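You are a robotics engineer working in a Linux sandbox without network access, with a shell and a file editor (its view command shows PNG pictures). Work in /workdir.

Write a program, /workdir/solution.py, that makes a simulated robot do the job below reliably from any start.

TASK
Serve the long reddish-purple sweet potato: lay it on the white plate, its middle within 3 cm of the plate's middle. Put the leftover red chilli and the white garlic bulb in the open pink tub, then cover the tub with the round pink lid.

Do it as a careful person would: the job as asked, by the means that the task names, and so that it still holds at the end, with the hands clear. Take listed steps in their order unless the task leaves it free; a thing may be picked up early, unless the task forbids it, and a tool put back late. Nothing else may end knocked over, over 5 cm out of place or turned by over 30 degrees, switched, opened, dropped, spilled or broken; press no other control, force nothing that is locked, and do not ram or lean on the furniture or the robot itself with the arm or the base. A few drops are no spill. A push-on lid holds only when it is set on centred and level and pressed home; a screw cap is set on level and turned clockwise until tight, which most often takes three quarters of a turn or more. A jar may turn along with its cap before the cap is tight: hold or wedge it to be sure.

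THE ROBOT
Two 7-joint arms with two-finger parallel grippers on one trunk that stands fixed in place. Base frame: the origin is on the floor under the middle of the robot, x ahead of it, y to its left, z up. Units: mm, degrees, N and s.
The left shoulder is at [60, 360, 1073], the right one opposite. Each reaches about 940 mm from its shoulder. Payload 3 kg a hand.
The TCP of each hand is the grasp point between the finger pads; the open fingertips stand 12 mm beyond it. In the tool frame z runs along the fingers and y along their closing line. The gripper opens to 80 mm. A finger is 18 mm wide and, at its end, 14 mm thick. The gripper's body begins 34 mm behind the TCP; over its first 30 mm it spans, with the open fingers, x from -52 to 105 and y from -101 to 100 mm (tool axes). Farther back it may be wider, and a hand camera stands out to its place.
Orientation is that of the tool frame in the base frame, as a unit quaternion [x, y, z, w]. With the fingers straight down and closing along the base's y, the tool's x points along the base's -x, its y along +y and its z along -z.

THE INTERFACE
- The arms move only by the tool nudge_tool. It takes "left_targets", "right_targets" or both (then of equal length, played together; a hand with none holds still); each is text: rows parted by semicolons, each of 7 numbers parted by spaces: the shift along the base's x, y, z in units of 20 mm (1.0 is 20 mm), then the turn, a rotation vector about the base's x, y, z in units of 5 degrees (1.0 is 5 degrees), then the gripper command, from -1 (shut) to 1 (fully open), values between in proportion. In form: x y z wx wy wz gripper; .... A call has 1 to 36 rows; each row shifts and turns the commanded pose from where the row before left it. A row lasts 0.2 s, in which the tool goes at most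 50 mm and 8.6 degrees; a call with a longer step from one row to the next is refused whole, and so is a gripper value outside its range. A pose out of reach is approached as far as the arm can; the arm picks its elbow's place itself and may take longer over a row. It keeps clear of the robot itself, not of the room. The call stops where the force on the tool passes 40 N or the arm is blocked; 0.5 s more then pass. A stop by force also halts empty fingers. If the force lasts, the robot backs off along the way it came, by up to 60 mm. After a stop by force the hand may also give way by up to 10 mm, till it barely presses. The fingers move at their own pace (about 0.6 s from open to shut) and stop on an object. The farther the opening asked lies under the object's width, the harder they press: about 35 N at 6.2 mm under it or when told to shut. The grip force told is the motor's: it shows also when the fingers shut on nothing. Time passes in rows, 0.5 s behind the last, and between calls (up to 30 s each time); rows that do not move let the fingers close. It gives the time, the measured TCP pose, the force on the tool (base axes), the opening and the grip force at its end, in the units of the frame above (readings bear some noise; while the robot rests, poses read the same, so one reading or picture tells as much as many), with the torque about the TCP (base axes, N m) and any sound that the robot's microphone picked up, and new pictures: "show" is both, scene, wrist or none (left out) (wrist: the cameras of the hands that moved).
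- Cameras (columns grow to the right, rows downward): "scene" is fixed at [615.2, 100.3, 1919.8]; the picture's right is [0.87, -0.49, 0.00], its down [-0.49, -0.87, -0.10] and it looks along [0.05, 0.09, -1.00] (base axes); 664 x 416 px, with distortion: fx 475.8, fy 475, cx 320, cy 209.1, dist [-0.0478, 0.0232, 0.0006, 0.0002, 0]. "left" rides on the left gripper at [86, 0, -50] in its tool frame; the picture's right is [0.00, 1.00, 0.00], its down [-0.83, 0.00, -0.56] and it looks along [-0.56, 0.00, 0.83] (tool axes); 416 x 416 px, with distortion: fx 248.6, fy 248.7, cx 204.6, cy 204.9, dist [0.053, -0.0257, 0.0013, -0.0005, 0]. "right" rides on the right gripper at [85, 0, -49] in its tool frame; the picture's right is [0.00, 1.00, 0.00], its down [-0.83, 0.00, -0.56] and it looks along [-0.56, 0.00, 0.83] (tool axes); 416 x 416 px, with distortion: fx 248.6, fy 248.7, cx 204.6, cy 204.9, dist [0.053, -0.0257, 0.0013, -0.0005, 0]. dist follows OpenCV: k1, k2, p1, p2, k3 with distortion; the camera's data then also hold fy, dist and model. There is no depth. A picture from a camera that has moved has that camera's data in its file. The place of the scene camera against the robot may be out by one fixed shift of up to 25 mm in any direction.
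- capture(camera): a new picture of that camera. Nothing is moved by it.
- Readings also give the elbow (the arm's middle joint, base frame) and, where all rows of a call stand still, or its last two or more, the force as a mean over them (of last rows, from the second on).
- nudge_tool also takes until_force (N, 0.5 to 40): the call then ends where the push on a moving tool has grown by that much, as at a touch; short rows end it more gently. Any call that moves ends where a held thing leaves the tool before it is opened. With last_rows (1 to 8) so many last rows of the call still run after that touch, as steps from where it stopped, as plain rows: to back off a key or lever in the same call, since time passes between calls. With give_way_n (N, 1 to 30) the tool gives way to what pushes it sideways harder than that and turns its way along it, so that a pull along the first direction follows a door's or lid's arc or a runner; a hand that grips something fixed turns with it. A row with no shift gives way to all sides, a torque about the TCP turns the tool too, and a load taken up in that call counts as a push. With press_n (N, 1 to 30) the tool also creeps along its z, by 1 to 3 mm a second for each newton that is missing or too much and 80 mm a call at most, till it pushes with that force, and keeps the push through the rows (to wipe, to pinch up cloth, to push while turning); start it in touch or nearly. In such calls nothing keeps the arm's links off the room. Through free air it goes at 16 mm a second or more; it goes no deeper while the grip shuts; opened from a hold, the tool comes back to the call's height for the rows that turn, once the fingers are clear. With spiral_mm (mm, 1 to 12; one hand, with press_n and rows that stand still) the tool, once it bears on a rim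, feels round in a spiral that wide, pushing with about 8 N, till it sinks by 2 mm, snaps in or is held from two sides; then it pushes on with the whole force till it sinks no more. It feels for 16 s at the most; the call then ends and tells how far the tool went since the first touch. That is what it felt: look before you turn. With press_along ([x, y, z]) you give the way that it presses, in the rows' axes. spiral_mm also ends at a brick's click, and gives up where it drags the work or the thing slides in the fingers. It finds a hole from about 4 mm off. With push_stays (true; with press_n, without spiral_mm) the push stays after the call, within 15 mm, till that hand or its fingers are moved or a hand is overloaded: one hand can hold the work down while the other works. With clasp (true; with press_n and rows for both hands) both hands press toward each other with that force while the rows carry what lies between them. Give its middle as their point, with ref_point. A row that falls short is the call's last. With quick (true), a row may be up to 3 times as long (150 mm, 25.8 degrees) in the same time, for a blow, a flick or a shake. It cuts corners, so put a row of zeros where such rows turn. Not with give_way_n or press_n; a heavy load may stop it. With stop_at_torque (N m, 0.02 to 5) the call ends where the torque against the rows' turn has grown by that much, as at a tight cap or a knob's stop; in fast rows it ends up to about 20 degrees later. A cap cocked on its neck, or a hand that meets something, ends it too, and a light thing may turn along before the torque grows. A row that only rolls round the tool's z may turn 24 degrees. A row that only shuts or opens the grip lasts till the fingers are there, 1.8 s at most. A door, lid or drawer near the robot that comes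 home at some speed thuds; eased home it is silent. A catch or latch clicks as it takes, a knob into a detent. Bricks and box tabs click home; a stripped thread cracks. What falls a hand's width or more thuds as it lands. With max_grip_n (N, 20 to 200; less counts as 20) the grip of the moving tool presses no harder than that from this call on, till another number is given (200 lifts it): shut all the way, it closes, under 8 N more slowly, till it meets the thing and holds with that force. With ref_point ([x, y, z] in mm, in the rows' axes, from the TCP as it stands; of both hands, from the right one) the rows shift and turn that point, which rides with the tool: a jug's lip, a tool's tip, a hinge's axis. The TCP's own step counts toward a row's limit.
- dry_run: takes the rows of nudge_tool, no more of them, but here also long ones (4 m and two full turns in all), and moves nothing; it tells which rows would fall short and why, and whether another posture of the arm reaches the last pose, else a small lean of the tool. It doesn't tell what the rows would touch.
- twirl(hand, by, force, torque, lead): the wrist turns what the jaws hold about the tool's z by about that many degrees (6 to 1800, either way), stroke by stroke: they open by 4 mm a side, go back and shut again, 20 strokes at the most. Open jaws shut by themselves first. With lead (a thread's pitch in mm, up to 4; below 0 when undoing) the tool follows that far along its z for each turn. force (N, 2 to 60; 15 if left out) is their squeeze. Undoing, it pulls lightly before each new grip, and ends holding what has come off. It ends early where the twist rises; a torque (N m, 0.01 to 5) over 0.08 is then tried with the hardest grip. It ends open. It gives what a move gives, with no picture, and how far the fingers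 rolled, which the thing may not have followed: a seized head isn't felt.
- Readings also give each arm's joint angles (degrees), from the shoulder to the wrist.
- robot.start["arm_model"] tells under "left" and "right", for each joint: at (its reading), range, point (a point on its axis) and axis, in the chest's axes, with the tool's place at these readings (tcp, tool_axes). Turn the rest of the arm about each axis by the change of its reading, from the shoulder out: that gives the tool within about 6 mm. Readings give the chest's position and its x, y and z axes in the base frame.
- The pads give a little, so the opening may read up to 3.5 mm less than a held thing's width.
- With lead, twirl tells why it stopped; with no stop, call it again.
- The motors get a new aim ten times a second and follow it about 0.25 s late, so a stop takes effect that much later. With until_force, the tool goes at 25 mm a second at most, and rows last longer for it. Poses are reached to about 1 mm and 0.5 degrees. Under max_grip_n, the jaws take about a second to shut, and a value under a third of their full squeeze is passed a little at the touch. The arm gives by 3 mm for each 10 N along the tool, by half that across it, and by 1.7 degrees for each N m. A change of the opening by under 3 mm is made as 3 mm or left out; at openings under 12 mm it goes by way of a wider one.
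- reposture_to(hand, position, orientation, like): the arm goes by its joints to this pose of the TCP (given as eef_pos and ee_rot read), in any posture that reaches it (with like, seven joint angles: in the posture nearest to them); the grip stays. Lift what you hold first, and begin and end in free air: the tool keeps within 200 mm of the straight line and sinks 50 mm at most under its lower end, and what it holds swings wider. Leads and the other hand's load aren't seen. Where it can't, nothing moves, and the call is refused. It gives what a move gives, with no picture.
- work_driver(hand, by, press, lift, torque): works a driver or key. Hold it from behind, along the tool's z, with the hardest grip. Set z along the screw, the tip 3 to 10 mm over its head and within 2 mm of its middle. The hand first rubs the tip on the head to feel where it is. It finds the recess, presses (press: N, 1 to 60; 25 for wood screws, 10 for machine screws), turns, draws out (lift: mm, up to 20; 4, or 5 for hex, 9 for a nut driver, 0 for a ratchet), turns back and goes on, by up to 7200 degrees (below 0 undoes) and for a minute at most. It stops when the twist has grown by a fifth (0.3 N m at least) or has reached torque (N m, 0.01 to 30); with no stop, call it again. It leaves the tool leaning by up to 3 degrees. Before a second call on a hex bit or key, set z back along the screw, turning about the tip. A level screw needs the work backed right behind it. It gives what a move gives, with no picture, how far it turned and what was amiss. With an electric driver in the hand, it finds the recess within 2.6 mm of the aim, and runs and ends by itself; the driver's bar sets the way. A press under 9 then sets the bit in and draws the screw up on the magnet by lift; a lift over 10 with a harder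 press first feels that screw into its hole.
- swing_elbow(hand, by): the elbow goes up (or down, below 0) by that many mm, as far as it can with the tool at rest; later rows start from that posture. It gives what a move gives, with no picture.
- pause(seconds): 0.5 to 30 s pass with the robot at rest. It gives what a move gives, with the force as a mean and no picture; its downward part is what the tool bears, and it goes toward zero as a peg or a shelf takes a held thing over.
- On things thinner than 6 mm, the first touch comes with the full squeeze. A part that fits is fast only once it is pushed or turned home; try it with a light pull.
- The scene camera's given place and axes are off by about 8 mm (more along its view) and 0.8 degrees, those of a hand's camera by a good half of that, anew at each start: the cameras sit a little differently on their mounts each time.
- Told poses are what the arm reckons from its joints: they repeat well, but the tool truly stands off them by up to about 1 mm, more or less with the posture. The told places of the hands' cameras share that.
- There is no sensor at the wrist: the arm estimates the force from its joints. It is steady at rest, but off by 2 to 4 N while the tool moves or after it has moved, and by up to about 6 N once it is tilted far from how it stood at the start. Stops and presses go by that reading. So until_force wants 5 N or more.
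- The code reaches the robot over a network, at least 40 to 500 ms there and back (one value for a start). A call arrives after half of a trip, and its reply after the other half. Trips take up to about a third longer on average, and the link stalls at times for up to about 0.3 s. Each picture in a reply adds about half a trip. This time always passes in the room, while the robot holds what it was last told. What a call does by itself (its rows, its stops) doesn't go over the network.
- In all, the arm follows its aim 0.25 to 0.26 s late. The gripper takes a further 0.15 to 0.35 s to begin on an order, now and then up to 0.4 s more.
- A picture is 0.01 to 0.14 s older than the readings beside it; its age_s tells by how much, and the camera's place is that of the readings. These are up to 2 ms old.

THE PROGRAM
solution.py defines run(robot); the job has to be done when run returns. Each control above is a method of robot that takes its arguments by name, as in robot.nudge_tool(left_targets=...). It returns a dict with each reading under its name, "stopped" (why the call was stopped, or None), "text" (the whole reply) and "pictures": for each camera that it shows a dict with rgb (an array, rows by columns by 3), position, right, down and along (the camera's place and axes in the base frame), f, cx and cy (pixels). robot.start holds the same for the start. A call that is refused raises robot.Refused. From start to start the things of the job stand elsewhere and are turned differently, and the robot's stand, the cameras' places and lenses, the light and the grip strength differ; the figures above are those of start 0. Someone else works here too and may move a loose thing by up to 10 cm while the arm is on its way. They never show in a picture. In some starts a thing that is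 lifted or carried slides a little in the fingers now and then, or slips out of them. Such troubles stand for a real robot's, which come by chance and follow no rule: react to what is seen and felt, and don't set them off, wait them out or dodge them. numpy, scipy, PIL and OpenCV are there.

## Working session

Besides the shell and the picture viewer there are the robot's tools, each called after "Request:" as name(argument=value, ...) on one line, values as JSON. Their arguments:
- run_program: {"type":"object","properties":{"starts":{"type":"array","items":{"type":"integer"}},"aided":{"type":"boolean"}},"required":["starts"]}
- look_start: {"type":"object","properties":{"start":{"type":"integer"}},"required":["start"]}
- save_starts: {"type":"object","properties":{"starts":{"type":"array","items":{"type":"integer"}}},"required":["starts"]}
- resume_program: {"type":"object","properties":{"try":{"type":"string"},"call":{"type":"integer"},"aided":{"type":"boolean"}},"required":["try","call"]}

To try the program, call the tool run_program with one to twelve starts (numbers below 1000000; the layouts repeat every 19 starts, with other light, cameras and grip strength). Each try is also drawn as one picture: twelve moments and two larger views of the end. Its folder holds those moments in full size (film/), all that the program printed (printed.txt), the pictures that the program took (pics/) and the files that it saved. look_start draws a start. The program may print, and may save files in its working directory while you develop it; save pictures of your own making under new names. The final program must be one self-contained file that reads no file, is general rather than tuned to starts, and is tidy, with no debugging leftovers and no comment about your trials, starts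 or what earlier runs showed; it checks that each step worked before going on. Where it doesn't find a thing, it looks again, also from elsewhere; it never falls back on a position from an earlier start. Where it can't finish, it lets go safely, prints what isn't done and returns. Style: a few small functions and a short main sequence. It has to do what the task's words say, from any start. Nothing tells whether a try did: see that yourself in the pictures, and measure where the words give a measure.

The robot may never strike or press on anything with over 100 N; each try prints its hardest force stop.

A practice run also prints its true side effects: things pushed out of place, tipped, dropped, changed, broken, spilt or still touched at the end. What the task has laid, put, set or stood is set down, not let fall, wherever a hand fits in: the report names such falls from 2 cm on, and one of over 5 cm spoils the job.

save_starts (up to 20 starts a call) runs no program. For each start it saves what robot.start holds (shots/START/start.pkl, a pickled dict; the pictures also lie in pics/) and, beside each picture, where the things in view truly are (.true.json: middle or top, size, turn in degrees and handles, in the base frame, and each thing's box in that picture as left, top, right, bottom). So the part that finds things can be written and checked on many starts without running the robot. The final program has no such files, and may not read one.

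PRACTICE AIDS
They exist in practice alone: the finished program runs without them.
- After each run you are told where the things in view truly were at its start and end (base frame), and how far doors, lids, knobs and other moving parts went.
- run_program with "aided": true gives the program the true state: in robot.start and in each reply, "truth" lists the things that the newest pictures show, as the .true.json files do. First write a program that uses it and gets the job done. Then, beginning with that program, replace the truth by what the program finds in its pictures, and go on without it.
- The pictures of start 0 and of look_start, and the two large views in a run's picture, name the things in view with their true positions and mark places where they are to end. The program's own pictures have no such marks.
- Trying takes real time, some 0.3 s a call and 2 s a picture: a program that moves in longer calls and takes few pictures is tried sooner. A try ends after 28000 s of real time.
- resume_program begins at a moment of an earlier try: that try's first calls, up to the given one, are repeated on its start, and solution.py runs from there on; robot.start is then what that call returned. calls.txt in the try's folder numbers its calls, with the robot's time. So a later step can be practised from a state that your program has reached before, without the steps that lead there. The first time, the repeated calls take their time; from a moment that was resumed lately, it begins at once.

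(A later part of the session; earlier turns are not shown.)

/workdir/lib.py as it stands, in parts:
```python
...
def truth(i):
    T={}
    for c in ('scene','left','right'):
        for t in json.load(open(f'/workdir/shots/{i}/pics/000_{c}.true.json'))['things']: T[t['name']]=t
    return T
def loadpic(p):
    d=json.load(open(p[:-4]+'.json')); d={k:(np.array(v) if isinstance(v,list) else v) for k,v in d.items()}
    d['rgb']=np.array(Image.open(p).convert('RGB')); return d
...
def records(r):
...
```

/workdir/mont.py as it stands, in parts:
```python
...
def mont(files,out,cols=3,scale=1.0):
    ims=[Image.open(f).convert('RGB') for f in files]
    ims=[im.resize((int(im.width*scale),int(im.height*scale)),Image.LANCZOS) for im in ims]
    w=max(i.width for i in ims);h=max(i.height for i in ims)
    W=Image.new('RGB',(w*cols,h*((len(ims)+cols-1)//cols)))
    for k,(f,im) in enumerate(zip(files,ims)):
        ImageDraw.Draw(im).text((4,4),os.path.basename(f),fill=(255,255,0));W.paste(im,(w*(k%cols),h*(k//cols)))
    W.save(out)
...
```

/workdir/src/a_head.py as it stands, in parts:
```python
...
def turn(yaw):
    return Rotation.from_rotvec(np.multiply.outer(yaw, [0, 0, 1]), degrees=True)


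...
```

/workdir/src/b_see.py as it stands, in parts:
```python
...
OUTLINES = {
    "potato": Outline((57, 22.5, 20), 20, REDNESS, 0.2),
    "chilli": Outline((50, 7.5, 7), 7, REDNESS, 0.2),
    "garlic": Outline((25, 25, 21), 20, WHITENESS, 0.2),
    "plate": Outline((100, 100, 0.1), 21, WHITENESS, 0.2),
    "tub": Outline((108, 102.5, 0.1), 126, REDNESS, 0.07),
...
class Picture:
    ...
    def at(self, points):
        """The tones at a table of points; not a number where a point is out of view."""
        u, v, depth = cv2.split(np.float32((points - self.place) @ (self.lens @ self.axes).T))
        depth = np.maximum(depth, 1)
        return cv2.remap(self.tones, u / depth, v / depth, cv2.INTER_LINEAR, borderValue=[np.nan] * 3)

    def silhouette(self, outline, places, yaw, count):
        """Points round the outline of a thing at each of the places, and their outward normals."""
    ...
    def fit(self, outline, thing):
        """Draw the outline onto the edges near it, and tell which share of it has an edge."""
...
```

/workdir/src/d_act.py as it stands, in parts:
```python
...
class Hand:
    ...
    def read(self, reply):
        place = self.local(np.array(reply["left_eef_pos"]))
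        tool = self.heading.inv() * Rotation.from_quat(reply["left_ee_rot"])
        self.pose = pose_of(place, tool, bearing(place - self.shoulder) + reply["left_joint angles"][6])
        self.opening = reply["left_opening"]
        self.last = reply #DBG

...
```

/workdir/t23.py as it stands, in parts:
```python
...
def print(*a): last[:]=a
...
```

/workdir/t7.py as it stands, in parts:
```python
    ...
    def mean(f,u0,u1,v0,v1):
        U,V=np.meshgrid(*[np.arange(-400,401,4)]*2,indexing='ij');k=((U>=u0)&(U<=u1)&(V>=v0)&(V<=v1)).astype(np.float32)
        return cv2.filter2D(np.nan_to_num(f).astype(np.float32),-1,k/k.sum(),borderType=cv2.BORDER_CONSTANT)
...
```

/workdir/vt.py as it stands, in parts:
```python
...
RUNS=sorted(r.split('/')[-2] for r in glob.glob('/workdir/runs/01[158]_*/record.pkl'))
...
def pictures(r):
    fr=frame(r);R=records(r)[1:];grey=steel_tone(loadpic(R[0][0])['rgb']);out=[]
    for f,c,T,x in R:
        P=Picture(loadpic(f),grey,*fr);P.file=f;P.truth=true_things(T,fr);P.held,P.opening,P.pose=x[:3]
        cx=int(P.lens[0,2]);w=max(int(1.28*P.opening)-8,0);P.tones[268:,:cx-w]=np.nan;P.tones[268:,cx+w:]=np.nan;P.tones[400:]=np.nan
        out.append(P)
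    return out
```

```bash
cd /workdir; ls; cat vt.py; echo ----; cat t26.py; echo ----; cat lib.py; echo ----; cat t7.py; echo ---; cat t25.py; cat fn.sh; cat mont.py
```

```text
base.py
e1.py
e2.py
e3.py
e4.py
e5.py
fake.py
fn.sh
geo.py
handview.py
kin.py
lib.py
log.txt
mk.sh
mont.py
pics
record.pkl
runs
shots
sim.py
solution.py
src
start0
t1.py
t2.py
t20.py
t21.py
t22.py
t23.py
t24.py
t25.py
t26.py
t3.py
t4.py
t5.py
t6.py
t7.py
t8.py
t9.py
v
vt.py
import sys,time
from lib import *
exec(open('/workdir/src/a_head.py').read()+open('/workdir/src/b_see.py').read())
np.set_printoptions(precision=1,suppress=True,linewidth=200)
NAMES={'sweet potato':'potato','chilli':'chilli','garlic':'garlic','plate':'plate','washing tub':'tub','tub lid':'lid','mug':'mug'}
RUNS=sorted(r.split('/')[-2] for r in glob.glob('/workdir/runs/01[158]_*/record.pkl'))
def frame(r):
    R,t=room(int(r.split('start')[1])%19);return Rot.from_matrix(R),t+R@[543,-104,860]
def true_things(T,fr):
    out={}
    for t in T:
        n=NAMES.get(t['name'])
        if n and 'centre' in t:
            p=fr[0].inv().apply(np.array(t['centre'])-fr[1]);p[2]-=t['size'][2]/2
            if p[2]<2.5:p[2]=0
            y=t.get('yaw',0)-fr[0].as_rotvec(degrees=True)[2]
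            if n=='mug':p-=turn(y).apply([19.5,0,0])
            out[n]=Thing(p,y)
    return out
def pictures(r):
    fr=frame(r);R=records(r)[1:];grey=steel_tone(loadpic(R[0][0])['rgb']);out=[]
    for f,c,T,x in R:
        P=Picture(loadpic(f),grey,*fr);P.file=f;P.truth=true_things(T,fr);P.held,P.opening,P.pose=x[:3]
        cx=int(P.lens[0,2]);w=max(int(1.28*P.opening)-8,0);P.tones[268:,:cx-w]=np.nan;P.tones[268:,cx+w:]=np.nan;P.tones[400:]=np.nan
        out.append(P)
    return out
----
exec(open('vt.py').read())
for r in RUNS[3:6]:
    for P in pictures(r)[:3]:
        o=''
        for n,O in OUTLINES.items():
            t=time.time();step=min(8,max(O.half[1]/6,4));g=np.mgrid[0:520:step,0:560:step,0:1].reshape(3,-1).T
            th=P.guess(O,g,step);S=P.fit(O,th);e=S.thing.place-P.truth[n].place if n in P.truth else np.full(3,np.nan)
            o+=f'\n    {n} {e[:2]} share {S.share:.2f} shown {S.shown:.2f} sw {S.size:.1f} dyaw {(S.thing.yaw-P.truth[n].yaw+90)%180-90 if n in P.truth else 0:.0f} t {time.time()-t:.1f}'
        print(P.file[14:],o)
----
import pickle,json,numpy as np,cv2
from PIL import Image
from scipy.spatial.transform import Rotation as Rot
np.set_printoptions(precision=1,suppress=True,linewidth=200)
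def start(i): return pickle.load(open(f'/workdir/shots/{i}/start.pkl','rb'))
def truth(i):
    T={}
    for c in ('scene','left','right'):
        for t in json.load(open(f'/workdir/shots/{i}/pics/000_{c}.true.json'))['things']: T[t['name']]=t
    return T
def loadpic(p):
    d=json.load(open(p[:-4]+'.json')); d={k:(np.array(v) if isinstance(v,list) else v) for k,v in d.items()}
    d['rgb']=np.array(Image.open(p).convert('RGB')); return d
def KR(p):
    return np.array([[p['f'],0,p['cx']],[0,p.get('fy',p['f']),p['cy']],[0,0,1.]]),np.array([p['right'],p['down'],p['along']]),np.array(p.get('dist',np.zeros(5)),float)
def proj(p,X):
    K,R,d=KR(p); Y=(np.asarray(X,float).reshape(-1,3)-p['position'])@R.T
    return cv2.projectPoints(Y,np.zeros(3),np.zeros(3),K,d)[0].reshape(-1,2)
def rays(p,uv):
    K,R,d=KR(p); n=cv2.undistortPoints(np.asarray(uv,float).reshape(-1,1,2),K,d).reshape(-1,2)
    v=np.c_[n,np.ones(len(n))]@R; return v/np.linalg.norm(v,axis=1,keepdims=True)
def onz(p,uv,z):
    v=rays(p,uv); return p['position']+v*((z-p['position'][2])/v[:,2])[:,None]
def room(i):
    "R,t: base = R@room+t with room = start 0 frame"
    T=truth(i)['washing tub']; R=Rot.from_euler('z',T['yaw']+90,degrees=True).as_matrix()
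    return R,np.array(T['centre'])-R@np.array([880,55,923.])
def tri(obs):
    A=np.zeros((3,3));b=np.zeros(3);L=[]
    for p,uv,(R,t) in obs:
        v=R.T@rays(p,[uv])[0]; o=R.T@(p['position']-t); M=np.eye(3)-np.outer(v,v); A+=M;b+=M@o;L.append((M,o))
    X=np.linalg.solve(A,b); return X,[round(float(np.linalg.norm(M@(X-o))),1) for M,o in L]
import glob
def records(r):
    "[(file, camera, truth, extra)] of a run"
    R=pickle.load(open(f'/workdir/runs/{r}/record.pkl','rb'));out=[];fs=sorted(glob.glob(f'/workdir/runs/{r}/pics/*.png'));k=0
    for cam,pos,T,extra in R:
        for j in range(k,len(fs)):
            if fs[j].endswith(cam+'.png') and '/000_' not in fs[j] and np.abs(np.array(json.load(open(fs[j][:-4]+'.json'))['position'])-pos).max()<0.06:
                out.append((fs[j],cam,T,extra));k=j+1;break
    return out
----
from lib import *
from scipy import ndimage
COUNTER=860
def yaw_matrix(d): return Rot.from_euler('z',d,degrees=True).as_matrix()
def tones(rgb):
    log=np.log(cv2.GaussianBlur(rgb.astype(np.float32),(0,0),.8)+4)
    t=np.dstack([log[...,0]-log[...,1],log[...,2]-log[...,1],log[...,1]])
    f=t[::4,::4].reshape(-1,3);g=np.median(f,0)
    for _ in range(6):
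        w=np.hypot(*(f-g)[:,:2].T)<.05;g=np.median(f[w],0)
    return t-g
def plan(p,t,c,R,step=4,half=640):
    a=np.arange(-half,half,step);U,V=np.meshgrid(a,a,indexing='ij')
    X=np.stack([U,V,0*U],-1).reshape(-1,3)@R.T+c
    uv=proj(p,X).reshape(*U.shape,2).astype(np.float32)
    return cv2.remap(t,uv[...,0],uv[...,1],cv2.INTER_LINEAR,borderValue=(np.nan,)*3),a
def corner(p,dbg=False):
    t=tones(p['rgb']).astype(np.float32);c=p['position']+p['along']*(COUNTER-p['position'][2])/p['along'][2]
    top,a=plan(p,t,c,np.eye(3))
    gu,gv=np.nan_to_num(np.gradient(top[...,2]));m=np.hypot(gu,gv);i,j=np.nonzero(m>.06)
    def straight(h):
        s=0
        for d in (h,h+90):
            n=np.array([np.cos(np.radians(d)),np.sin(np.radians(d))]);al=(gu[i,j]*n[0]+gv[i,j]*n[1])/m[i,j];k=abs(al)>.97
            s+=(np.bincount((i[k]*n[0]+j[k]*n[1]+1000).astype(int),np.sign(al[k]))**2).sum()
        return s
    ahead=np.degrees(np.arctan2(c[1],c[0]))
    h=max(ahead-10+np.arange(-45,45,.5),key=straight);R=yaw_matrix(h)
    top,a=plan(p,t,c,R)
    red,blue,light=np.moveaxis(top,2,0)
    def mean(f,u0,u1,v0,v1):
        U,V=np.meshgrid(*[np.arange(-400,401,4)]*2,indexing='ij');k=((U>=u0)&(U<=u1)&(V>=v0)&(V<=v1)).astype(np.float32)
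        return cv2.filter2D(np.nan_to_num(f).astype(np.float32),-1,k/k.sum(),borderType=cv2.BORDER_CONSTANT)
    ridge=np.clip((light-np.roll(light,-3,0))/.4,0,1)
    floor=np.clip(-blue/.12-.3,0,1);tile=np.clip((blue-red)/.1,0,1)*(light<.2)
    S=mean(ridge,0,0,0,400)+mean(floor,-200,0,-100,400)-2*mean(floor,0,200,0,400)+mean(tile,0,200,-40,0)-mean(tile,0,200,0,40)+.5*mean(tile,0,200,-150,0)
    i,j=np.unravel_index(S.argmax(),S.shape)
    if dbg: return np.nan_to_num(np.dstack([floor,ridge,tile])*255).astype(np.uint8)[::-1,::-1]
    return h,c+R@[a[i],a[j],0],S.max()
if __name__=='__main__':
    for i in range(39):
        R,t=room(i);h,c,s=corner(start(i)['pictures']['scene'])
        print(i,round(h-np.degrees(np.arctan2(R[1,0],R[0,0])),1),(R.T@(c-t)-[543,-104,860])[:2].round(),round(s,2),end=' | ' if i%3<2 else '\n')
    W=[corner(start(i)['pictures']['scene'],True) for i in (0,7,8,10,15,16,27,29)]
    Image.fromarray(np.vstack([np.hstack(W[:4]),np.hstack(W[4:])])).save('v/m.png')
---
from lib import *
def frame(r):
    R,t=room(int(r.split('start')[1])%19);return R,t+R@[543,-104,860]
def rectc(p,fr,x0,x1,y0,y1,z,res):
    X,Y=np.meshgrid(np.arange(x0,x1,res),np.arange(y0,y1,res),indexing='ij');P=np.c_[X.ravel(),Y.ravel(),np.full(X.size,z)]@fr[0].T+fr[1]
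    uv=proj(p,P).reshape(*X.shape,2).astype(np.float32);uv[((P-p['position'])@p['along']/np.linalg.norm(P-p['position'],axis=1)<.55).reshape(X.shape)]=-9
    return cv2.remap(p['rgb'],uv[...,0],uv[...,1],cv2.INTER_CUBIC)
if __name__=='__main__':
  rows=[]
  for r in ['018_start11','018_start9','018_start15','015_start4']:
    o=[]
    for f,c,T,x in records(r)[:4]:
        im=rectc(loadpic(f),frame(r),-100,560,-100,620,0,2).copy();im[50,::4]=(0,255,0);im[::4,50]=(0,255,0);o.append(im[::-1,::-1])
    rows.append(np.hstack(o))
  Image.fromarray(np.vstack(rows)).save('v/m.png')
show () 
{ 
    python3 - "$@" <<'E'
import sys,re
L=open(f'/workdir/runs/{sys.argv[1]}/log.txt').read().split('\n');a,b=float(sys.argv[2]),float(sys.argv[3]);t=0
for l in L:
    if l[0]!=' ': t=float(l.split()[0])
    if a<=t<=b: print(re.sub(r' +',' ',l).replace('err [0. 0. 0. 0. 0. 0.]','').replace('; the commanded pose is now the measured one','').replace('(left hand)','')[:290])
E

}
import sys,glob,os
from PIL import Image, ImageDraw
def mont(files,out,cols=3,scale=1.0):
    ims=[Image.open(f).convert('RGB') for f in files]
    ims=[im.resize((int(im.width*scale),int(im.height*scale)),Image.LANCZOS) for im in ims]
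    w=max(i.width for i in ims);h=max(i.height for i in ims)
    W=Image.new('RGB',(w*cols,h*((len(ims)+cols-1)//cols)))
    for k,(f,im) in enumerate(zip(files,ims)):
        ImageDraw.Draw(im).text((4,4),os.path.basename(f),fill=(255,255,0));W.paste(im,(w*(k%cols),h*(k//cols)))
    W.save(out)
if __name__=='__main__': mont(sys.argv[4:],sys.argv[1],int(sys.argv[2]),float(sys.argv[3]))
```

```bash
cd /workdir; ls runs 2>/dev/null | head -100; ls tries 2>/dev/null | head -100; cat fake.py
```

```text
002_start0
003_start4
004_start0
005_start14
006_start10
006_start16
006_start4
007_start2
009_start0
009_start11
009_start5
009_start8
010_start11
011_start0
011_start11
011_start5
011_start8
012_start11
013_start11
014_start11
015_start1
015_start12
015_start13
015_start2
015_start3
015_start4
016_start4
017_start7
018_start10
018_start11
018_start14
018_start15
018_start16
018_start17
018_start18
018_start19
018_start6
018_start9
019_start10
"kinematic stand-in for the robot"
import sys,time,importlib,kin
from lib import *
import solution as S
class Fake:
    class Refused(Exception):pass
    def __init__(s,i):
        s.start=start(i);T={}
        for j in (i%19,i%19+19):
            T.update({k:v for k,v in truth(j).items() if 'centre' in v})
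        R,t=room(i);h=np.degrees(np.arctan2(R[1,0],R[0,0]))
        T['mug']=dict(name='mug',centre=R@[750,263,910]+t,size=[119,80,100],yaw=60+h)
        s.T=T;s.start['truth']=list(T.values());s.K=kin.Kin(s.start);s.q=np.radians(s.start['left_joint angles'])
        s.p=np.array(s.start['left_eef_pos']);s.R=Rot.from_quat(s.start['left_ee_rot']);s.op=80;s.held=None;s.t=0;s.qmin=s.q.copy();s.qmax=s.q.copy()
    def reply(s):
        return {'left_eef_pos':s.p.copy(),'left_ee_rot':s.R.as_quat(),'left_joint angles':np.degrees(s.q),'left_opening':s.op,'stopped':None,'time':s.t,'left_contact_force':[0,0,0],'truth':list(s.T.values()),'pictures':{c:{'position':0} for c in('left','scene')}}
    def swing_elbow(s,**k): return s.reply()
    def capture(s,camera): return s.reply()
    def nudge_tool(s,left_targets=None,right_targets=None,**k):
        for r in (left_targets.split(';') if left_targets else []):
            v=np.array(r.split(),float);assert np.linalg.norm(v[:3])<=2.5 and np.linalg.norm(v[3:6])<=1.72
            s.p=s.p+20*v[:3];s.R=Rot.from_rotvec(5*v[3:6],degrees=True)*s.R;s.q=s.K.ik(s.q,s.p,s.R.as_matrix(),n=3);s.t+=.2
            s.qmin=np.minimum(s.qmin,s.q);s.qmax=np.maximum(s.qmax,s.q)
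            op=40*(v[6]+1)
            if op==0 and not s.held and s.p[2]<915:
                s.held=min(('sweet potato','chilli','garlic','tub lid'),key=lambda n:np.linalg.norm(s.T[n]['centre']-s.p));s.op={'s':45,'c':14,'g':46,'t':20}[s.held[0]];s.rel=s.R.inv().apply(s.T[s.held]['centre']-s.p)
            elif op>0:
                if s.held: s.T[s.held]['centre'][2]=860+s.T[s.held]['size'][2]/2+(126 if s.held=='tub lid' else 4)
                s.held=None;s.op=op
            if s.held: s.T[s.held]['centre']=s.p+s.R.apply(s.rel)
        return s.reply()
if __name__=='__main__':
  for i in map(int,sys.argv[1:]):
    S.DEBUG=len(sys.argv)<4;t=time.time();F=Fake(i);S.LOG.clear();S.run(F);print(i,'cpu %.0f sim %.0f'%(time.time()-t,F.t),np.degrees(F.qmin).round(),np.degrees(F.qmax).round())
```

```bash
cd /workdir; ls runs/018_start9/pics | tr '\n' ' '; python3 - <<'E'
from lib import *
from mont import mont
R=records('018_start9');print(len(R))
mont([f for f,c,T,x in R[1:]][:20],'v/m.png',5,0.75)
E
```

```text
000_left.json 000_left.png 000_right.json 000_right.png 000_scene.json 000_scene.png 003_scene.json 003_scene.png 006_left.json 006_left.png 012_left.json 012_left.png 016_left.json 016_left.png 021_left.json 021_left.png 030_left.json 030_left.png 041_left.json 041_left.png 046_left.json 046_left.png 057_left.json 057_left.png 064_left.json 064_left.png 079_left.json 079_left.png 083_left.json 083_left.png 090_left.json 090_left.png 097_left.json 097_left.png 108_left.json 108_left.png 113_left.json 113_left.png 120_left.json 120_left.png 125_left.json 125_left.png 133_left.json 133_left.png 143_left.json 143_left.png 146_left.json 146_left.png 19
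```

View /workdir/v/m.png

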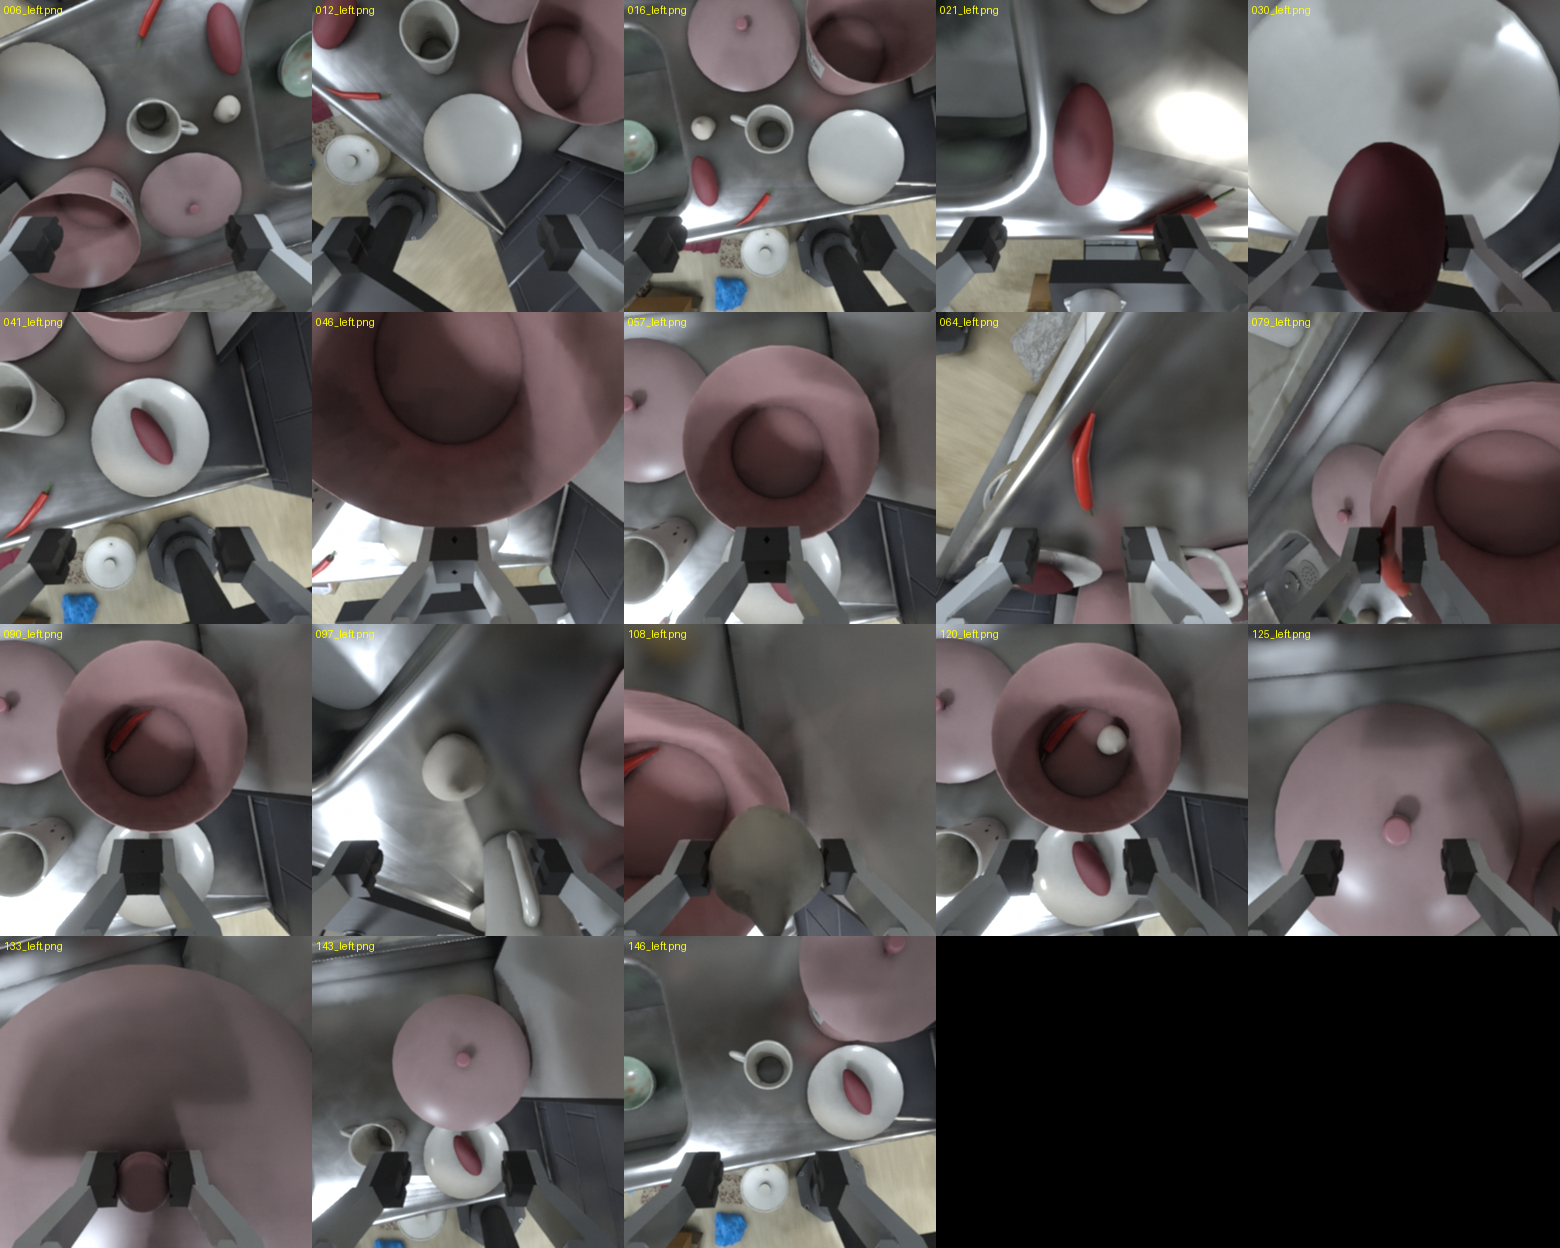

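```bash
cd /workdir; python3 - <<'E'
from lib import *
from mont import mont
mont([records(r)[0][0] for r in ['018_start9','018_start11','018_start15','018_start16','015_start4','015_start13']],'v/m.png',2,1)
E
```

```text
(no output)
```

View /workdir/v/m.png

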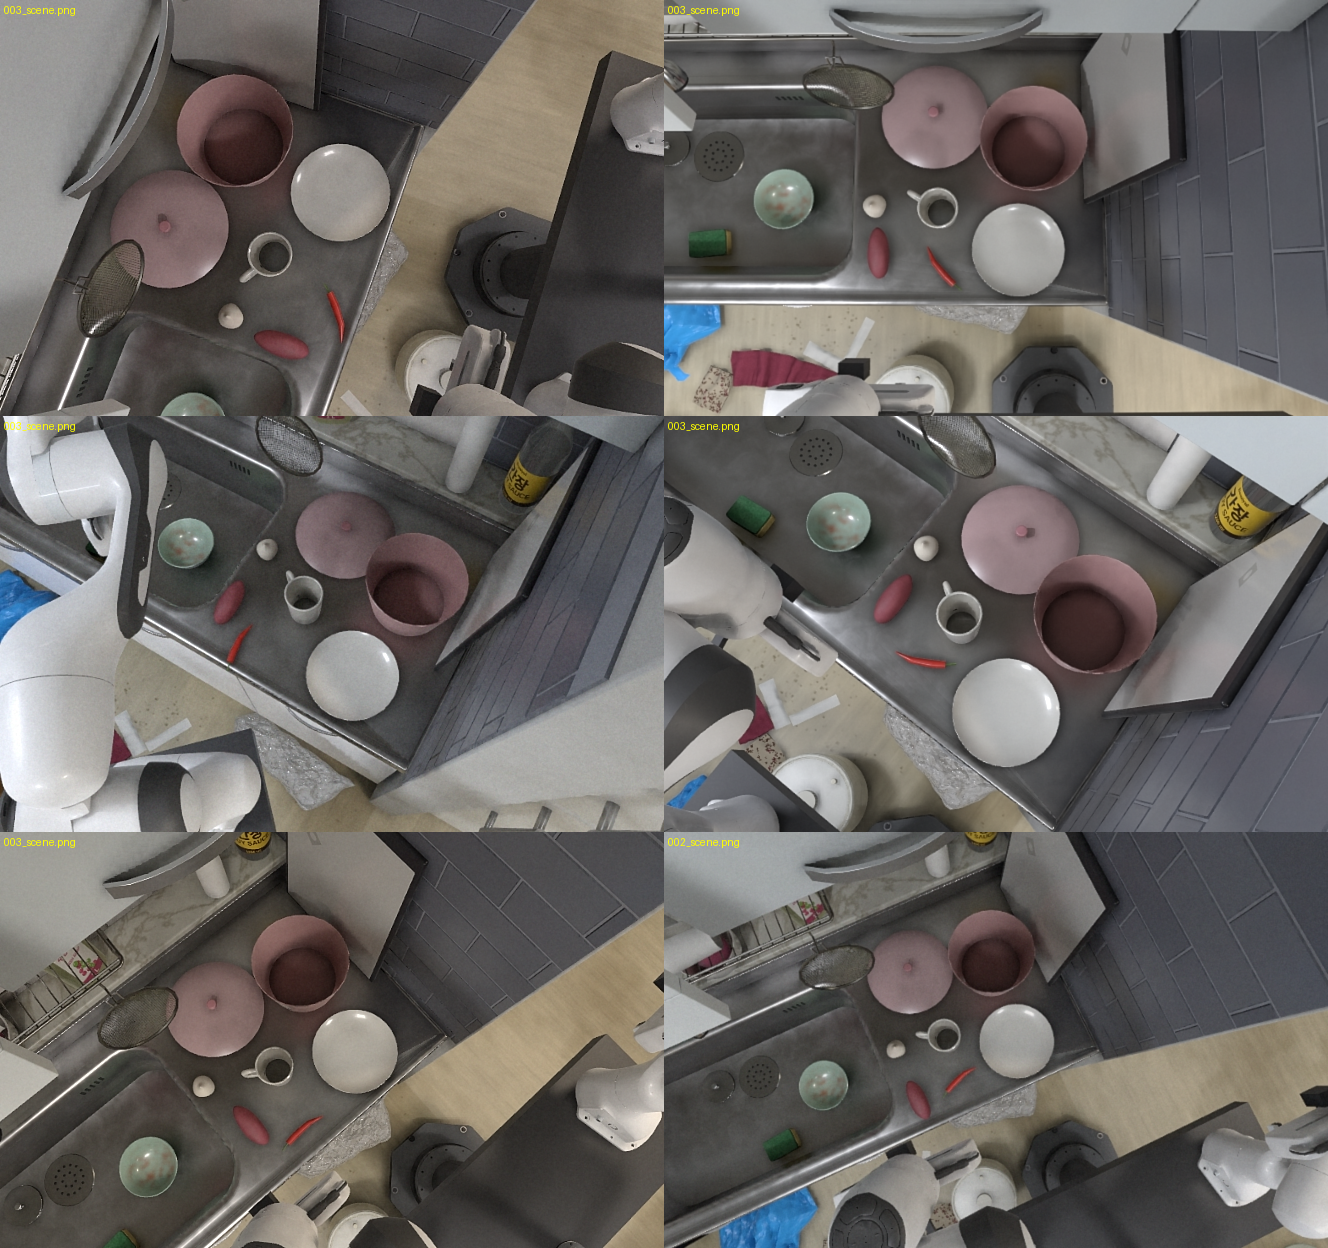

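```bash
cd /workdir; cat > t27.py <<'E'
exec(open('vt.py').read())
T=truth(0);[print(k,v.get('size'),v.get('yaw')) for k,v in T.items()]
def corrected(P,m):
    return P.place0+m[:3]@P.axes0, Rotation.from_rotvec(m[3:],degrees=True).as_matrix().T@P.axes0
data={}
for r in RUNS:
    obs=[]
    for k,P in enumerate(pictures(r)):
        P.place0,P.axes0=P.place,P.axes
        for n,th in P.truth.items():
            if n==P.held or n=='chilli' or (th.place[2]>0 and n=='garlic'):continue
            O=OUTLINES[n];S=P.fit(O,th);S=P.fit(O,S.thing)
            if S.shown>.7 and S.share>.75 and abs(S.size)<6:
                ray=P.axes@(S.thing.place+[0,0,O.height]-P.place);obs.append((n,P,ray,th,S,k))
    data[r]=obs
names=[n for n in OUTLINES if n!='chilli']
def res(obs,m,dh):
    o=[]
    for n,P,ray,th,S,k in obs:
        p,A=corrected(P,m);v=ray@A;z=th.place[2]+OUTLINES[n].height+dh[names.index(n)]
        o.append((p+v*(z-p[2])/v[2])[:2]-th.place[:2])
    return np.array(o)
dh=np.zeros(6);M={r:np.zeros(6) for r in RUNS}
for it in range(4):
    for r in RUNS: M[r]=least_squares(lambda m:np.r_[res(data[r],m,dh).ravel(),m/[5,5,5,.5,.5,.5]],M[r],loss='soft_l1').x
    dh=least_squares(lambda d:np.concatenate([res(data[r],M[r],d).ravel() for r in RUNS]),dh,loss='soft_l1').x
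print(dict(zip(names,dh.round(1))))
np.set_printoptions(precision=2)
for r in RUNS: print(r,M[r],len(data[r]),np.abs(res(data[r],M[r],dh)).mean().round(2))
for n in names:
    e=np.array([[*turn(-o[3].yaw).apply([*x,0])[:2],*x,o[4].size,o[4].share,(o[4].thing.yaw-o[3].yaw+90)%180-90] for r in RUNS for o,x in zip(data[r],res(data[r],M[r],dh)) if o[0]==n])
    print(n,len(e),e.mean(0),e.std(0))
pickle.dump(M,open('mounts.pkl','wb'))
E
time python3 t27.py
```

```text
sweet potato [115.0, 46.0, 42.0] 1.0
plate [200.0, 190.0, 21.0] -97.0
chilli [105.0, 18.0, 15.0] 104.0
washing tub [216.0, 205.0, 126.0] -90.0
garlic [52.0, 50.0, 46.0] 17.0
tub lid [240.0, 240.0, 44.0] -90.0
sieve [151.0, 31.0, 171.0] -90.0
mug [119.0, 80.0, 100.0] 60.0
{'potato': np.float64(0.8), 'garlic': np.float64(-2.6), 'plate': np.float64(-2.7), 'tub': np.float64(11.3), 'lid': np.float64(-6.3), 'mug': np.float64(1.7)}
011_start0 [ 3.04 -0.88 -3.58  0.18 -0.01 -0.23] 20 0.81
011_start5 [-6.33  0.01  1.98  0.26  0.3   0.41] 23 1.0
011_start8 [-3.02 -0.6   0.75  0.72  0.44  0.2 ] 22 0.88
015_start1 [-1.88  2.69 -6.74 -0.58 -0.13  0.44] 16 1.12
015_start12 [2.25 4.52 7.51 0.11 0.3  0.04] 18 1.09
015_start13 [-1.21  5.54  1.64 -0.16  0.05  0.06] 17 0.77
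015_start2 [ 2.1  -1.04  2.46  0.19 -0.12  0.26] 22 0.73
015_start3 [ 0.16  5.8  -5.    0.23 -0.28  0.66] 23 1.05
015_start4 [ 0.2   2.95  3.65  0.03 -0.2   0.  ] 22 0.89
018_start10 [-2.63  4.94  7.23  0.19  0.04  0.13] 5 0.72
018_start11 [ 3.67  4.13 -7.59 -0.11 -0.12 -0.85] 18 1.05
018_start14 [ 3.05  3.25 -2.1   0.47 -0.42  0.23] 21 1.35
018_start15 [ 0.57  2.21 -6.04  0.24  0.26  0.44] 18 0.92
018_start16 [ -0.79  -2.98 -18.41  -0.04  -0.21   0.41] 18 0.92
018_start17 [ 5.96 -0.63 -8.16 -0.06 -0.8   0.44] 26 1.03
018_start18 [-1.02  1.55  0.33  0.28  0.1   0.14] 22 0.69
018_start19 [-2.79 -0.62 -2.37  0.18 -0.38  0.37] 20 1.26
018_start6 [ 4.5   7.74  3.31  0.12 -0.34  0.8 ] 19 1.17
018_start9 [5.52 4.97 8.84 0.06 0.19 0.54] 22 0.74
potato 98 [-0.37 -0.59 -0.38 -0.65 -0.96  0.85  0.31] [1.88 0.8  1.84 0.85 1.45 0.07 4.01]
garlic 52 [ 0.54 -1.88 -0.08 -0.93 -1.02  0.91  0.  ] [1.46 0.86 1.74 1.67 0.98 0.08 0.  ]
plate 88 [ 0.01 -0.67 -0.6   0.08 -0.91  0.99  0.  ] [0.88 1.01 1.06 0.87 1.48 0.03 0.  ]
tub 13 [  0.2    0.13   0.13  -0.21   0.4    0.79 -11.77] [0.65 0.61 0.6  0.65 2.04 0.03 4.5 ]
lid 47 [-0.06 -0.12 -0.14  0.03  0.7   0.87  0.  ] [0.96 1.31 1.3  0.98 1.64 0.06 0.  ]
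mug 74 [ 0.73  0.75 -0.29  1.01  1.27  0.97  0.  ] [0.81 0.72 0.74 0.79 0.81 0.01 0.  ]
real	0m32.531s
user	0m32.097s
sys	0m0.765s
```

```bash
cd /workdir; cat >> vt.py <<'E'
MOUNTS=pickle.load(open('mounts.pkl','rb'))
def true_pictures(r):
    out=pictures(r);m=MOUNTS[r]
    for P in out: P.place,P.axes=P.place+m[:3]@P.axes,Rotation.from_rotvec(m[3:],degrees=True).as_matrix().T@P.axes
    return out
def canvas(P,s=2):
    p=loadpic(P.file);im=cv2.undistort(p['rgb'],P.lens,np.array(p['dist']));return cv2.resize(im,None,fx=s,fy=s,interpolation=cv2.INTER_CUBIC)
def dots(im,P,pts,col,s=2):
    q=(pts.reshape(-1,3)-P.place)@(P.lens@P.axes).T
    for u,v,d in q:
        if d>1 and abs(u/d)<3000 and abs(v/d)<3000: cv2.circle(im,(int((u/d+.5)*s),int((v/d+.5)*s)),1,col,-1)
def sheet(ims,cols,f='v/m.png'):
    h=max(i.shape[0] for i in ims);w=max(i.shape[1] for i in ims);W=np.zeros((h*((len(ims)+cols-1)//cols),w*cols,3),np.uint8)
    for k,i in enumerate(ims): W[h*(k//cols):h*(k//cols)+i.shape[0],w*(k%cols):w*(k%cols)+i.shape[1]]=i
    Image.fromarray(W).save(f)
E
cat > t28.py <<'E'
exec(open('vt.py').read())
ims=[]
for r,k in [('018_start9',0),('018_start9',7),('018_start17',2),('018_start11',1)]:
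    P=true_pictures(r)[k];im=canvas(P)
    for n,th in P.truth.items(): dots(im,P,P.silhouette(OUTLINES[n],th.place[None],th.yaw,60)[0],(0,255,0))
    ims.append(im)
sheet(ims,2)
E
python3 t28.py
```

```text
(no output)
```

View /workdir/v/m.png

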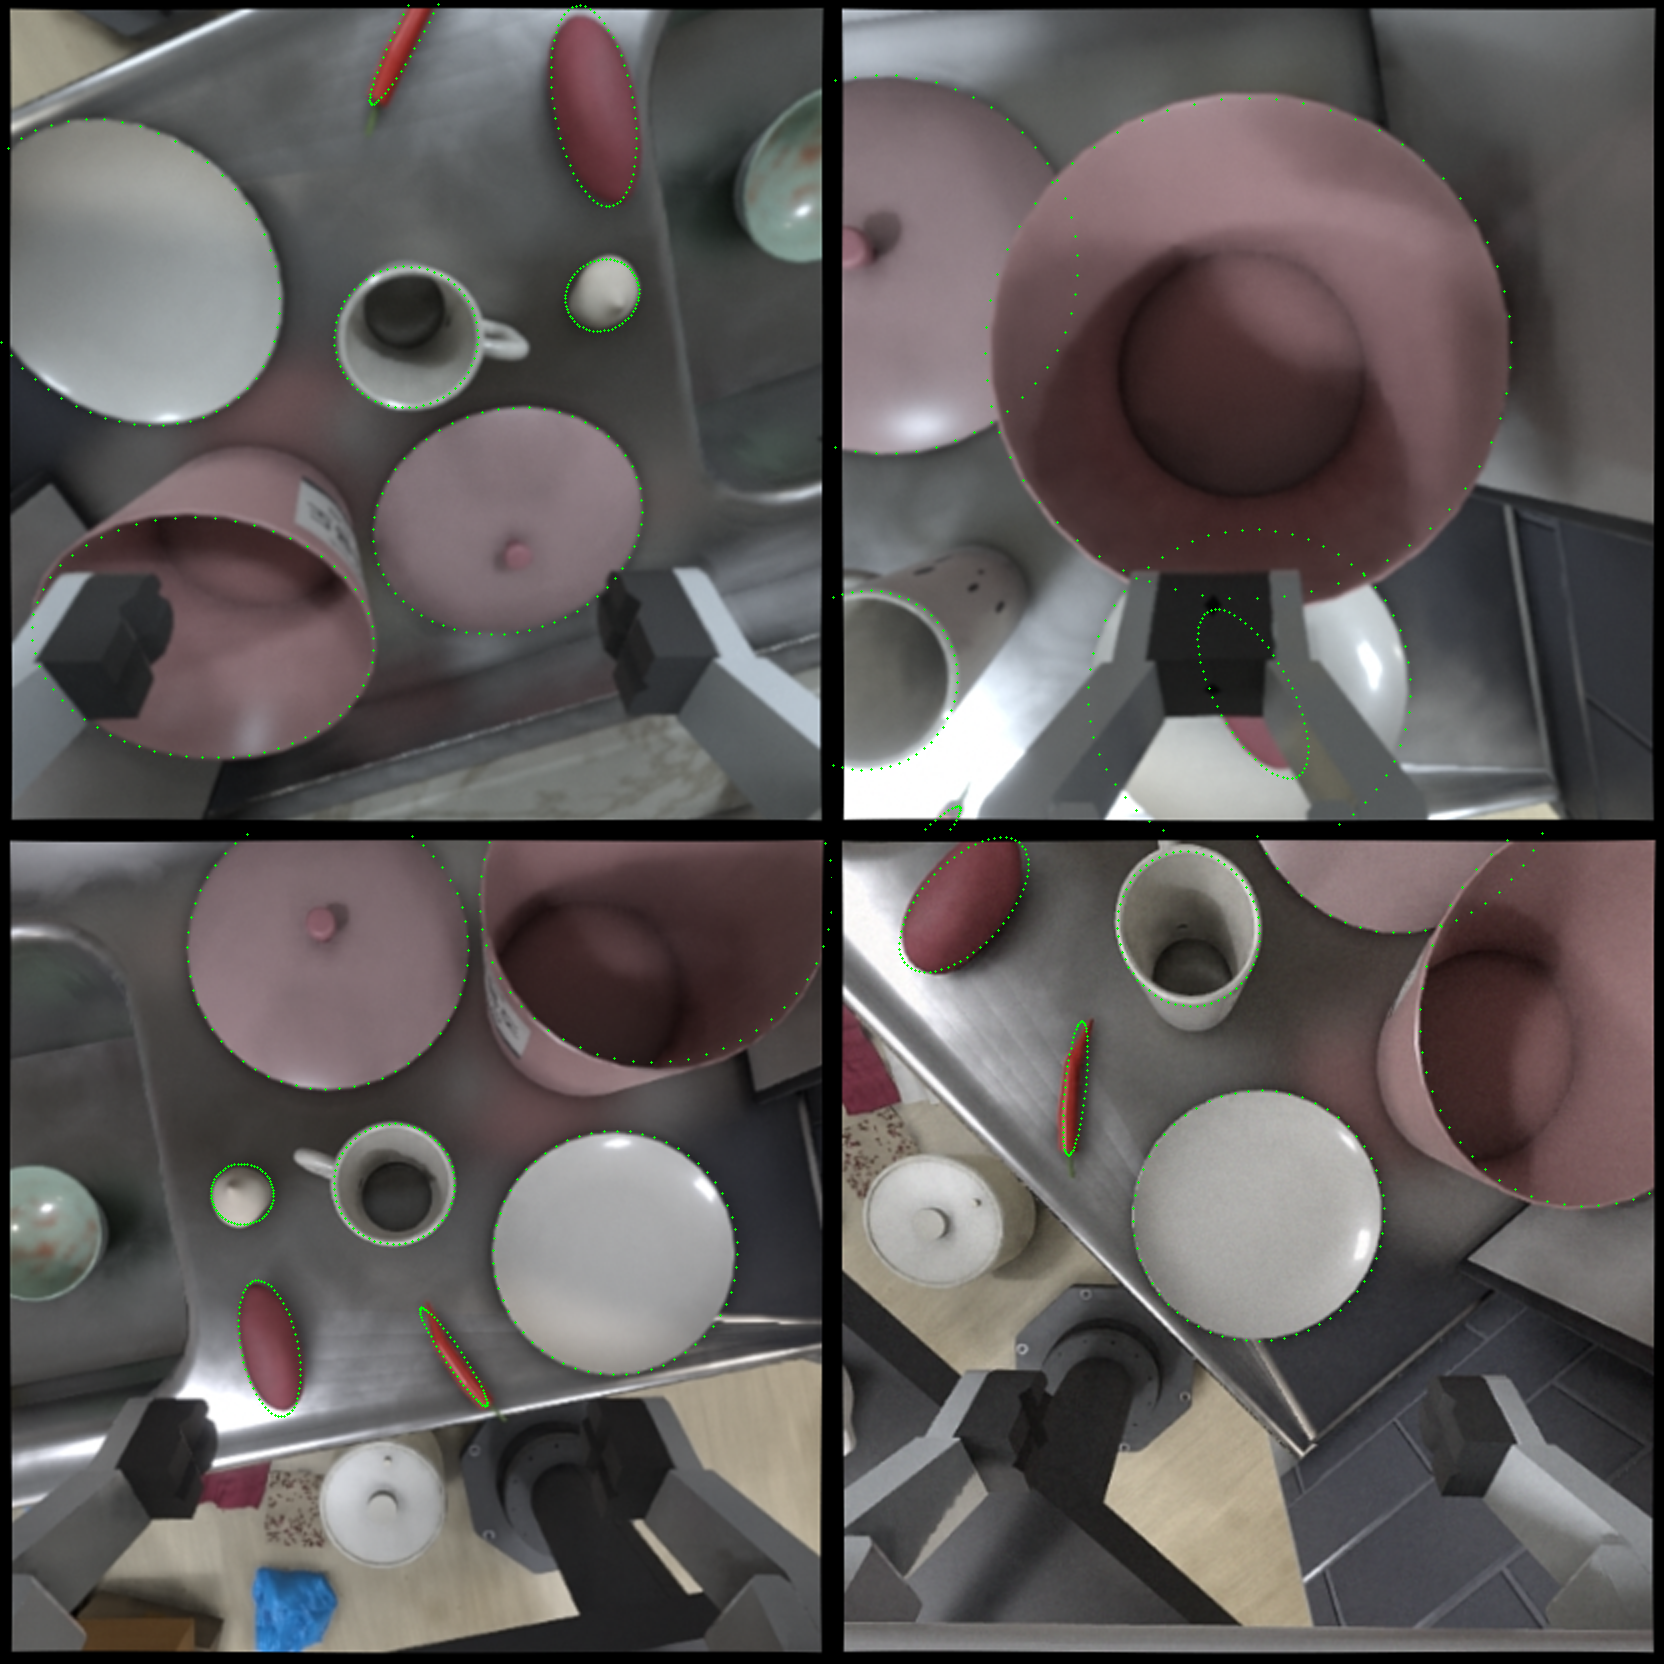

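```bash
cd /workdir; cat > t29.py <<'E'
exec(open('vt.py').read())
# colour statistics of true things
st={n:[] for n in OUTLINES}
for r in RUNS:
    for k,P in enumerate(true_pictures(r)):
        for n,th in P.truth.items():
            if n==P.held:continue
            O=OUTLINES[n];pts,nm=P.silhouette(O,th.place[None],th.yaw,40);mid=th.place+[0,0,O.height]
            f={'plate':.8,'tub':.8,'lid':.7,'mug':.95,'chilli':.3}.get(n,.6)
            t=P.at(mid+(pts-mid)*f)[0];o=P.at(pts+nm*6)[0]
            if np.isfinite(t[:,0]).mean()>.7:
                st[n].append([*np.nanmedian(t,0),*np.nanmedian(t-o,0),th.place[2],P.place[2]<260,norm(th.place[:2]-[330,160])<90])
np.set_printoptions(precision=2)
for n,s in st.items():
    s=np.array(s)
    for nm,sel in (('far',(s[:,7]==0)&(s[:,6]==0)),('near',(s[:,7]==1)&(s[:,6]==0)),('on',s[:,6]>0)):
        if sel.sum(): print(n,nm,sel.sum(),*[np.nanpercentile(s[sel,i],[0,5,50,95,100]) for i in (0,1,2,3,5)])
E
time python3 t29.py 2>&1 | grep -v Warn
```

```text
potato far 48 [0.52 0.53 0.58 0.6  0.61] [0.08 0.09 0.1  0.1  0.11] [-0.57 -0.5  -0.37 -0.25 -0.2 ] [0.48 0.51 0.55 0.6  0.61] [-0.57 -0.52 -0.29 -0.12  0.01]
potato near 18 [0.46 0.46 0.49 0.57 0.59] [0.09 0.09 0.09 0.1  0.12] [-0.47 -0.45 -0.33 -0.25 -0.25] [0.46 0.47 0.49 0.52 0.53] [-0.6  -0.56 -0.5   0.03  0.06]
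potato on 79 [0.   0.49 0.54 0.58 0.61] [-0.02  0.08  0.11  0.12  0.12] [-1.04 -0.65 -0.43 -0.3   0.42] [-0.    0.46  0.54  0.57  0.59] [-0.87 -0.84 -0.77 -0.65  0.04]
chilli far 71 [0.66 0.74 0.96 1.12 1.18] [-0.14 -0.12 -0.07 -0.02  0.01] [-1.12 -0.92 -0.6  -0.22 -0.04] [0.64 0.73 0.93 1.08 1.14] [-1.05 -0.93 -0.63 -0.29 -0.17]
chilli near 31 [0.67 0.74 0.94 1.21 1.22] [-0.17 -0.16 -0.11 -0.04 -0.01] [-1.19 -1.09 -0.62 -0.18 -0.1 ] [0.49 0.63 0.9  1.14 1.2 ] [-1.58 -1.4  -0.41 -0.1   0.04]
chilli on 98 [0.03 0.15 0.33 1.2  1.27] [-0.19 -0.11 -0.01  0.04  0.05] [-1.99 -1.79 -0.57  0.23  0.47] [-0.26 -0.    0.17  0.77  0.84] [-1.16 -0.33 -0.04  0.29  1.24]
garlic far 47 [0.02 0.02 0.03 0.12 0.17] [-0.06 -0.06 -0.05 -0.01  0.04] [-0.32  0.1   0.43  0.56  0.59] [-0.27 -0.02 -0.    0.07  0.1 ] [-0.01  0.07  0.91  1.06  1.19]
garlic near 21 [0.03 0.03 0.04 0.05 0.06] [-0.09 -0.08 -0.06 -0.05 -0.05] [-0.07  0.02  0.16  0.4   0.41] [-0.01 -0.    0.01  0.03  0.03] [0.11 0.11 0.27 0.44 0.61]
garlic on 65 [0.05 0.06 0.15 0.19 0.31] [-0.09 -0.07  0.03  0.04  0.04] [-0.99 -0.59  0.07  0.29  0.37] [-0.33 -0.31 -0.    0.    0.01] [-0.05 -0.04 -0.    1.27  1.51]
plate far 109 [-0.01 -0.01 -0.    0.01  0.02] [-0.01 -0.01 -0.    0.    0.01] [0.41 0.44 0.56 0.65 0.68] [-0.02 -0.02 -0.    0.01  0.02] [0.14 0.28 0.9  1.01 1.09]
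plate near 16 [-0.01 -0.01 -0.    0.01  0.02] [-0.03 -0.01  0.    0.01  0.01] [0.34 0.36 0.42 0.52 0.55] [-0.04 -0.02  0.01  0.03  0.05] [-0.06 -0.    0.18  0.65  0.71]
tub far 57 [0.14 0.14 0.28 0.3  0.31] [0.01 0.01 0.02 0.04 0.04] [-0.43 -0.38 -0.14  0.23  0.3 ] [-0.01 -0.    0.21  0.24  0.24] [-0.19 -0.11  0.08  0.26  0.37]
tub near 1 [0.14 0.14 0.14 0.14 0.14] [0.03 0.03 0.03 0.03 0.03] [0.16 0.16 0.16 0.16 0.16] [0. 0. 0. 0. 0.] [-0.02 -0.02 -0.02 -0.02 -0.02]
lid far 44 [0.14 0.15 0.15 0.16 0.16] [0.03 0.03 0.03 0.04 0.04] [-0.    0.04  0.19  0.28  0.3 ] [0.07 0.08 0.09 0.12 0.13] [0.3  0.31 0.63 0.84 0.84]
lid near 12 [0.15 0.15 0.15 0.16 0.16] [0.02 0.03 0.03 0.03 0.04] [-0.02 -0.01  0.1   0.23  0.28] [0.06 0.09 0.12 0.14 0.14] [0.1  0.18 0.35 0.52 0.58]
lid on 18 [0.14 0.14 0.15 0.15 0.15] [0.03 0.03 0.03 0.04 0.04] [0.05 0.05 0.18 0.25 0.3 ] [0.12 0.12 0.13 0.13 0.13] [0.38 0.38 0.42 0.49 0.51]
mug far 74 [-0.01 -0.    0.    0.01  0.01] [-0.02 -0.02 -0.02 -0.01 -0.01] [0.16 0.36 0.46 0.58 0.6 ] [-0.15 -0.04 -0.02 -0.    0.  ] [0.38 0.57 0.63 0.75 0.77]
mug near 3 [0.01 0.01 0.02 0.03 0.03] [-0.03 -0.03 -0.02 -0.02 -0.02] [-0.46 -0.41  0.02  0.05  0.06] [-0.01 -0.01 -0.    0.    0.  ] [-0.16 -0.15 -0.07 -0.06 -0.06]
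real	0m5.260s
user	0m5.171s
sys	0m0.459s
```

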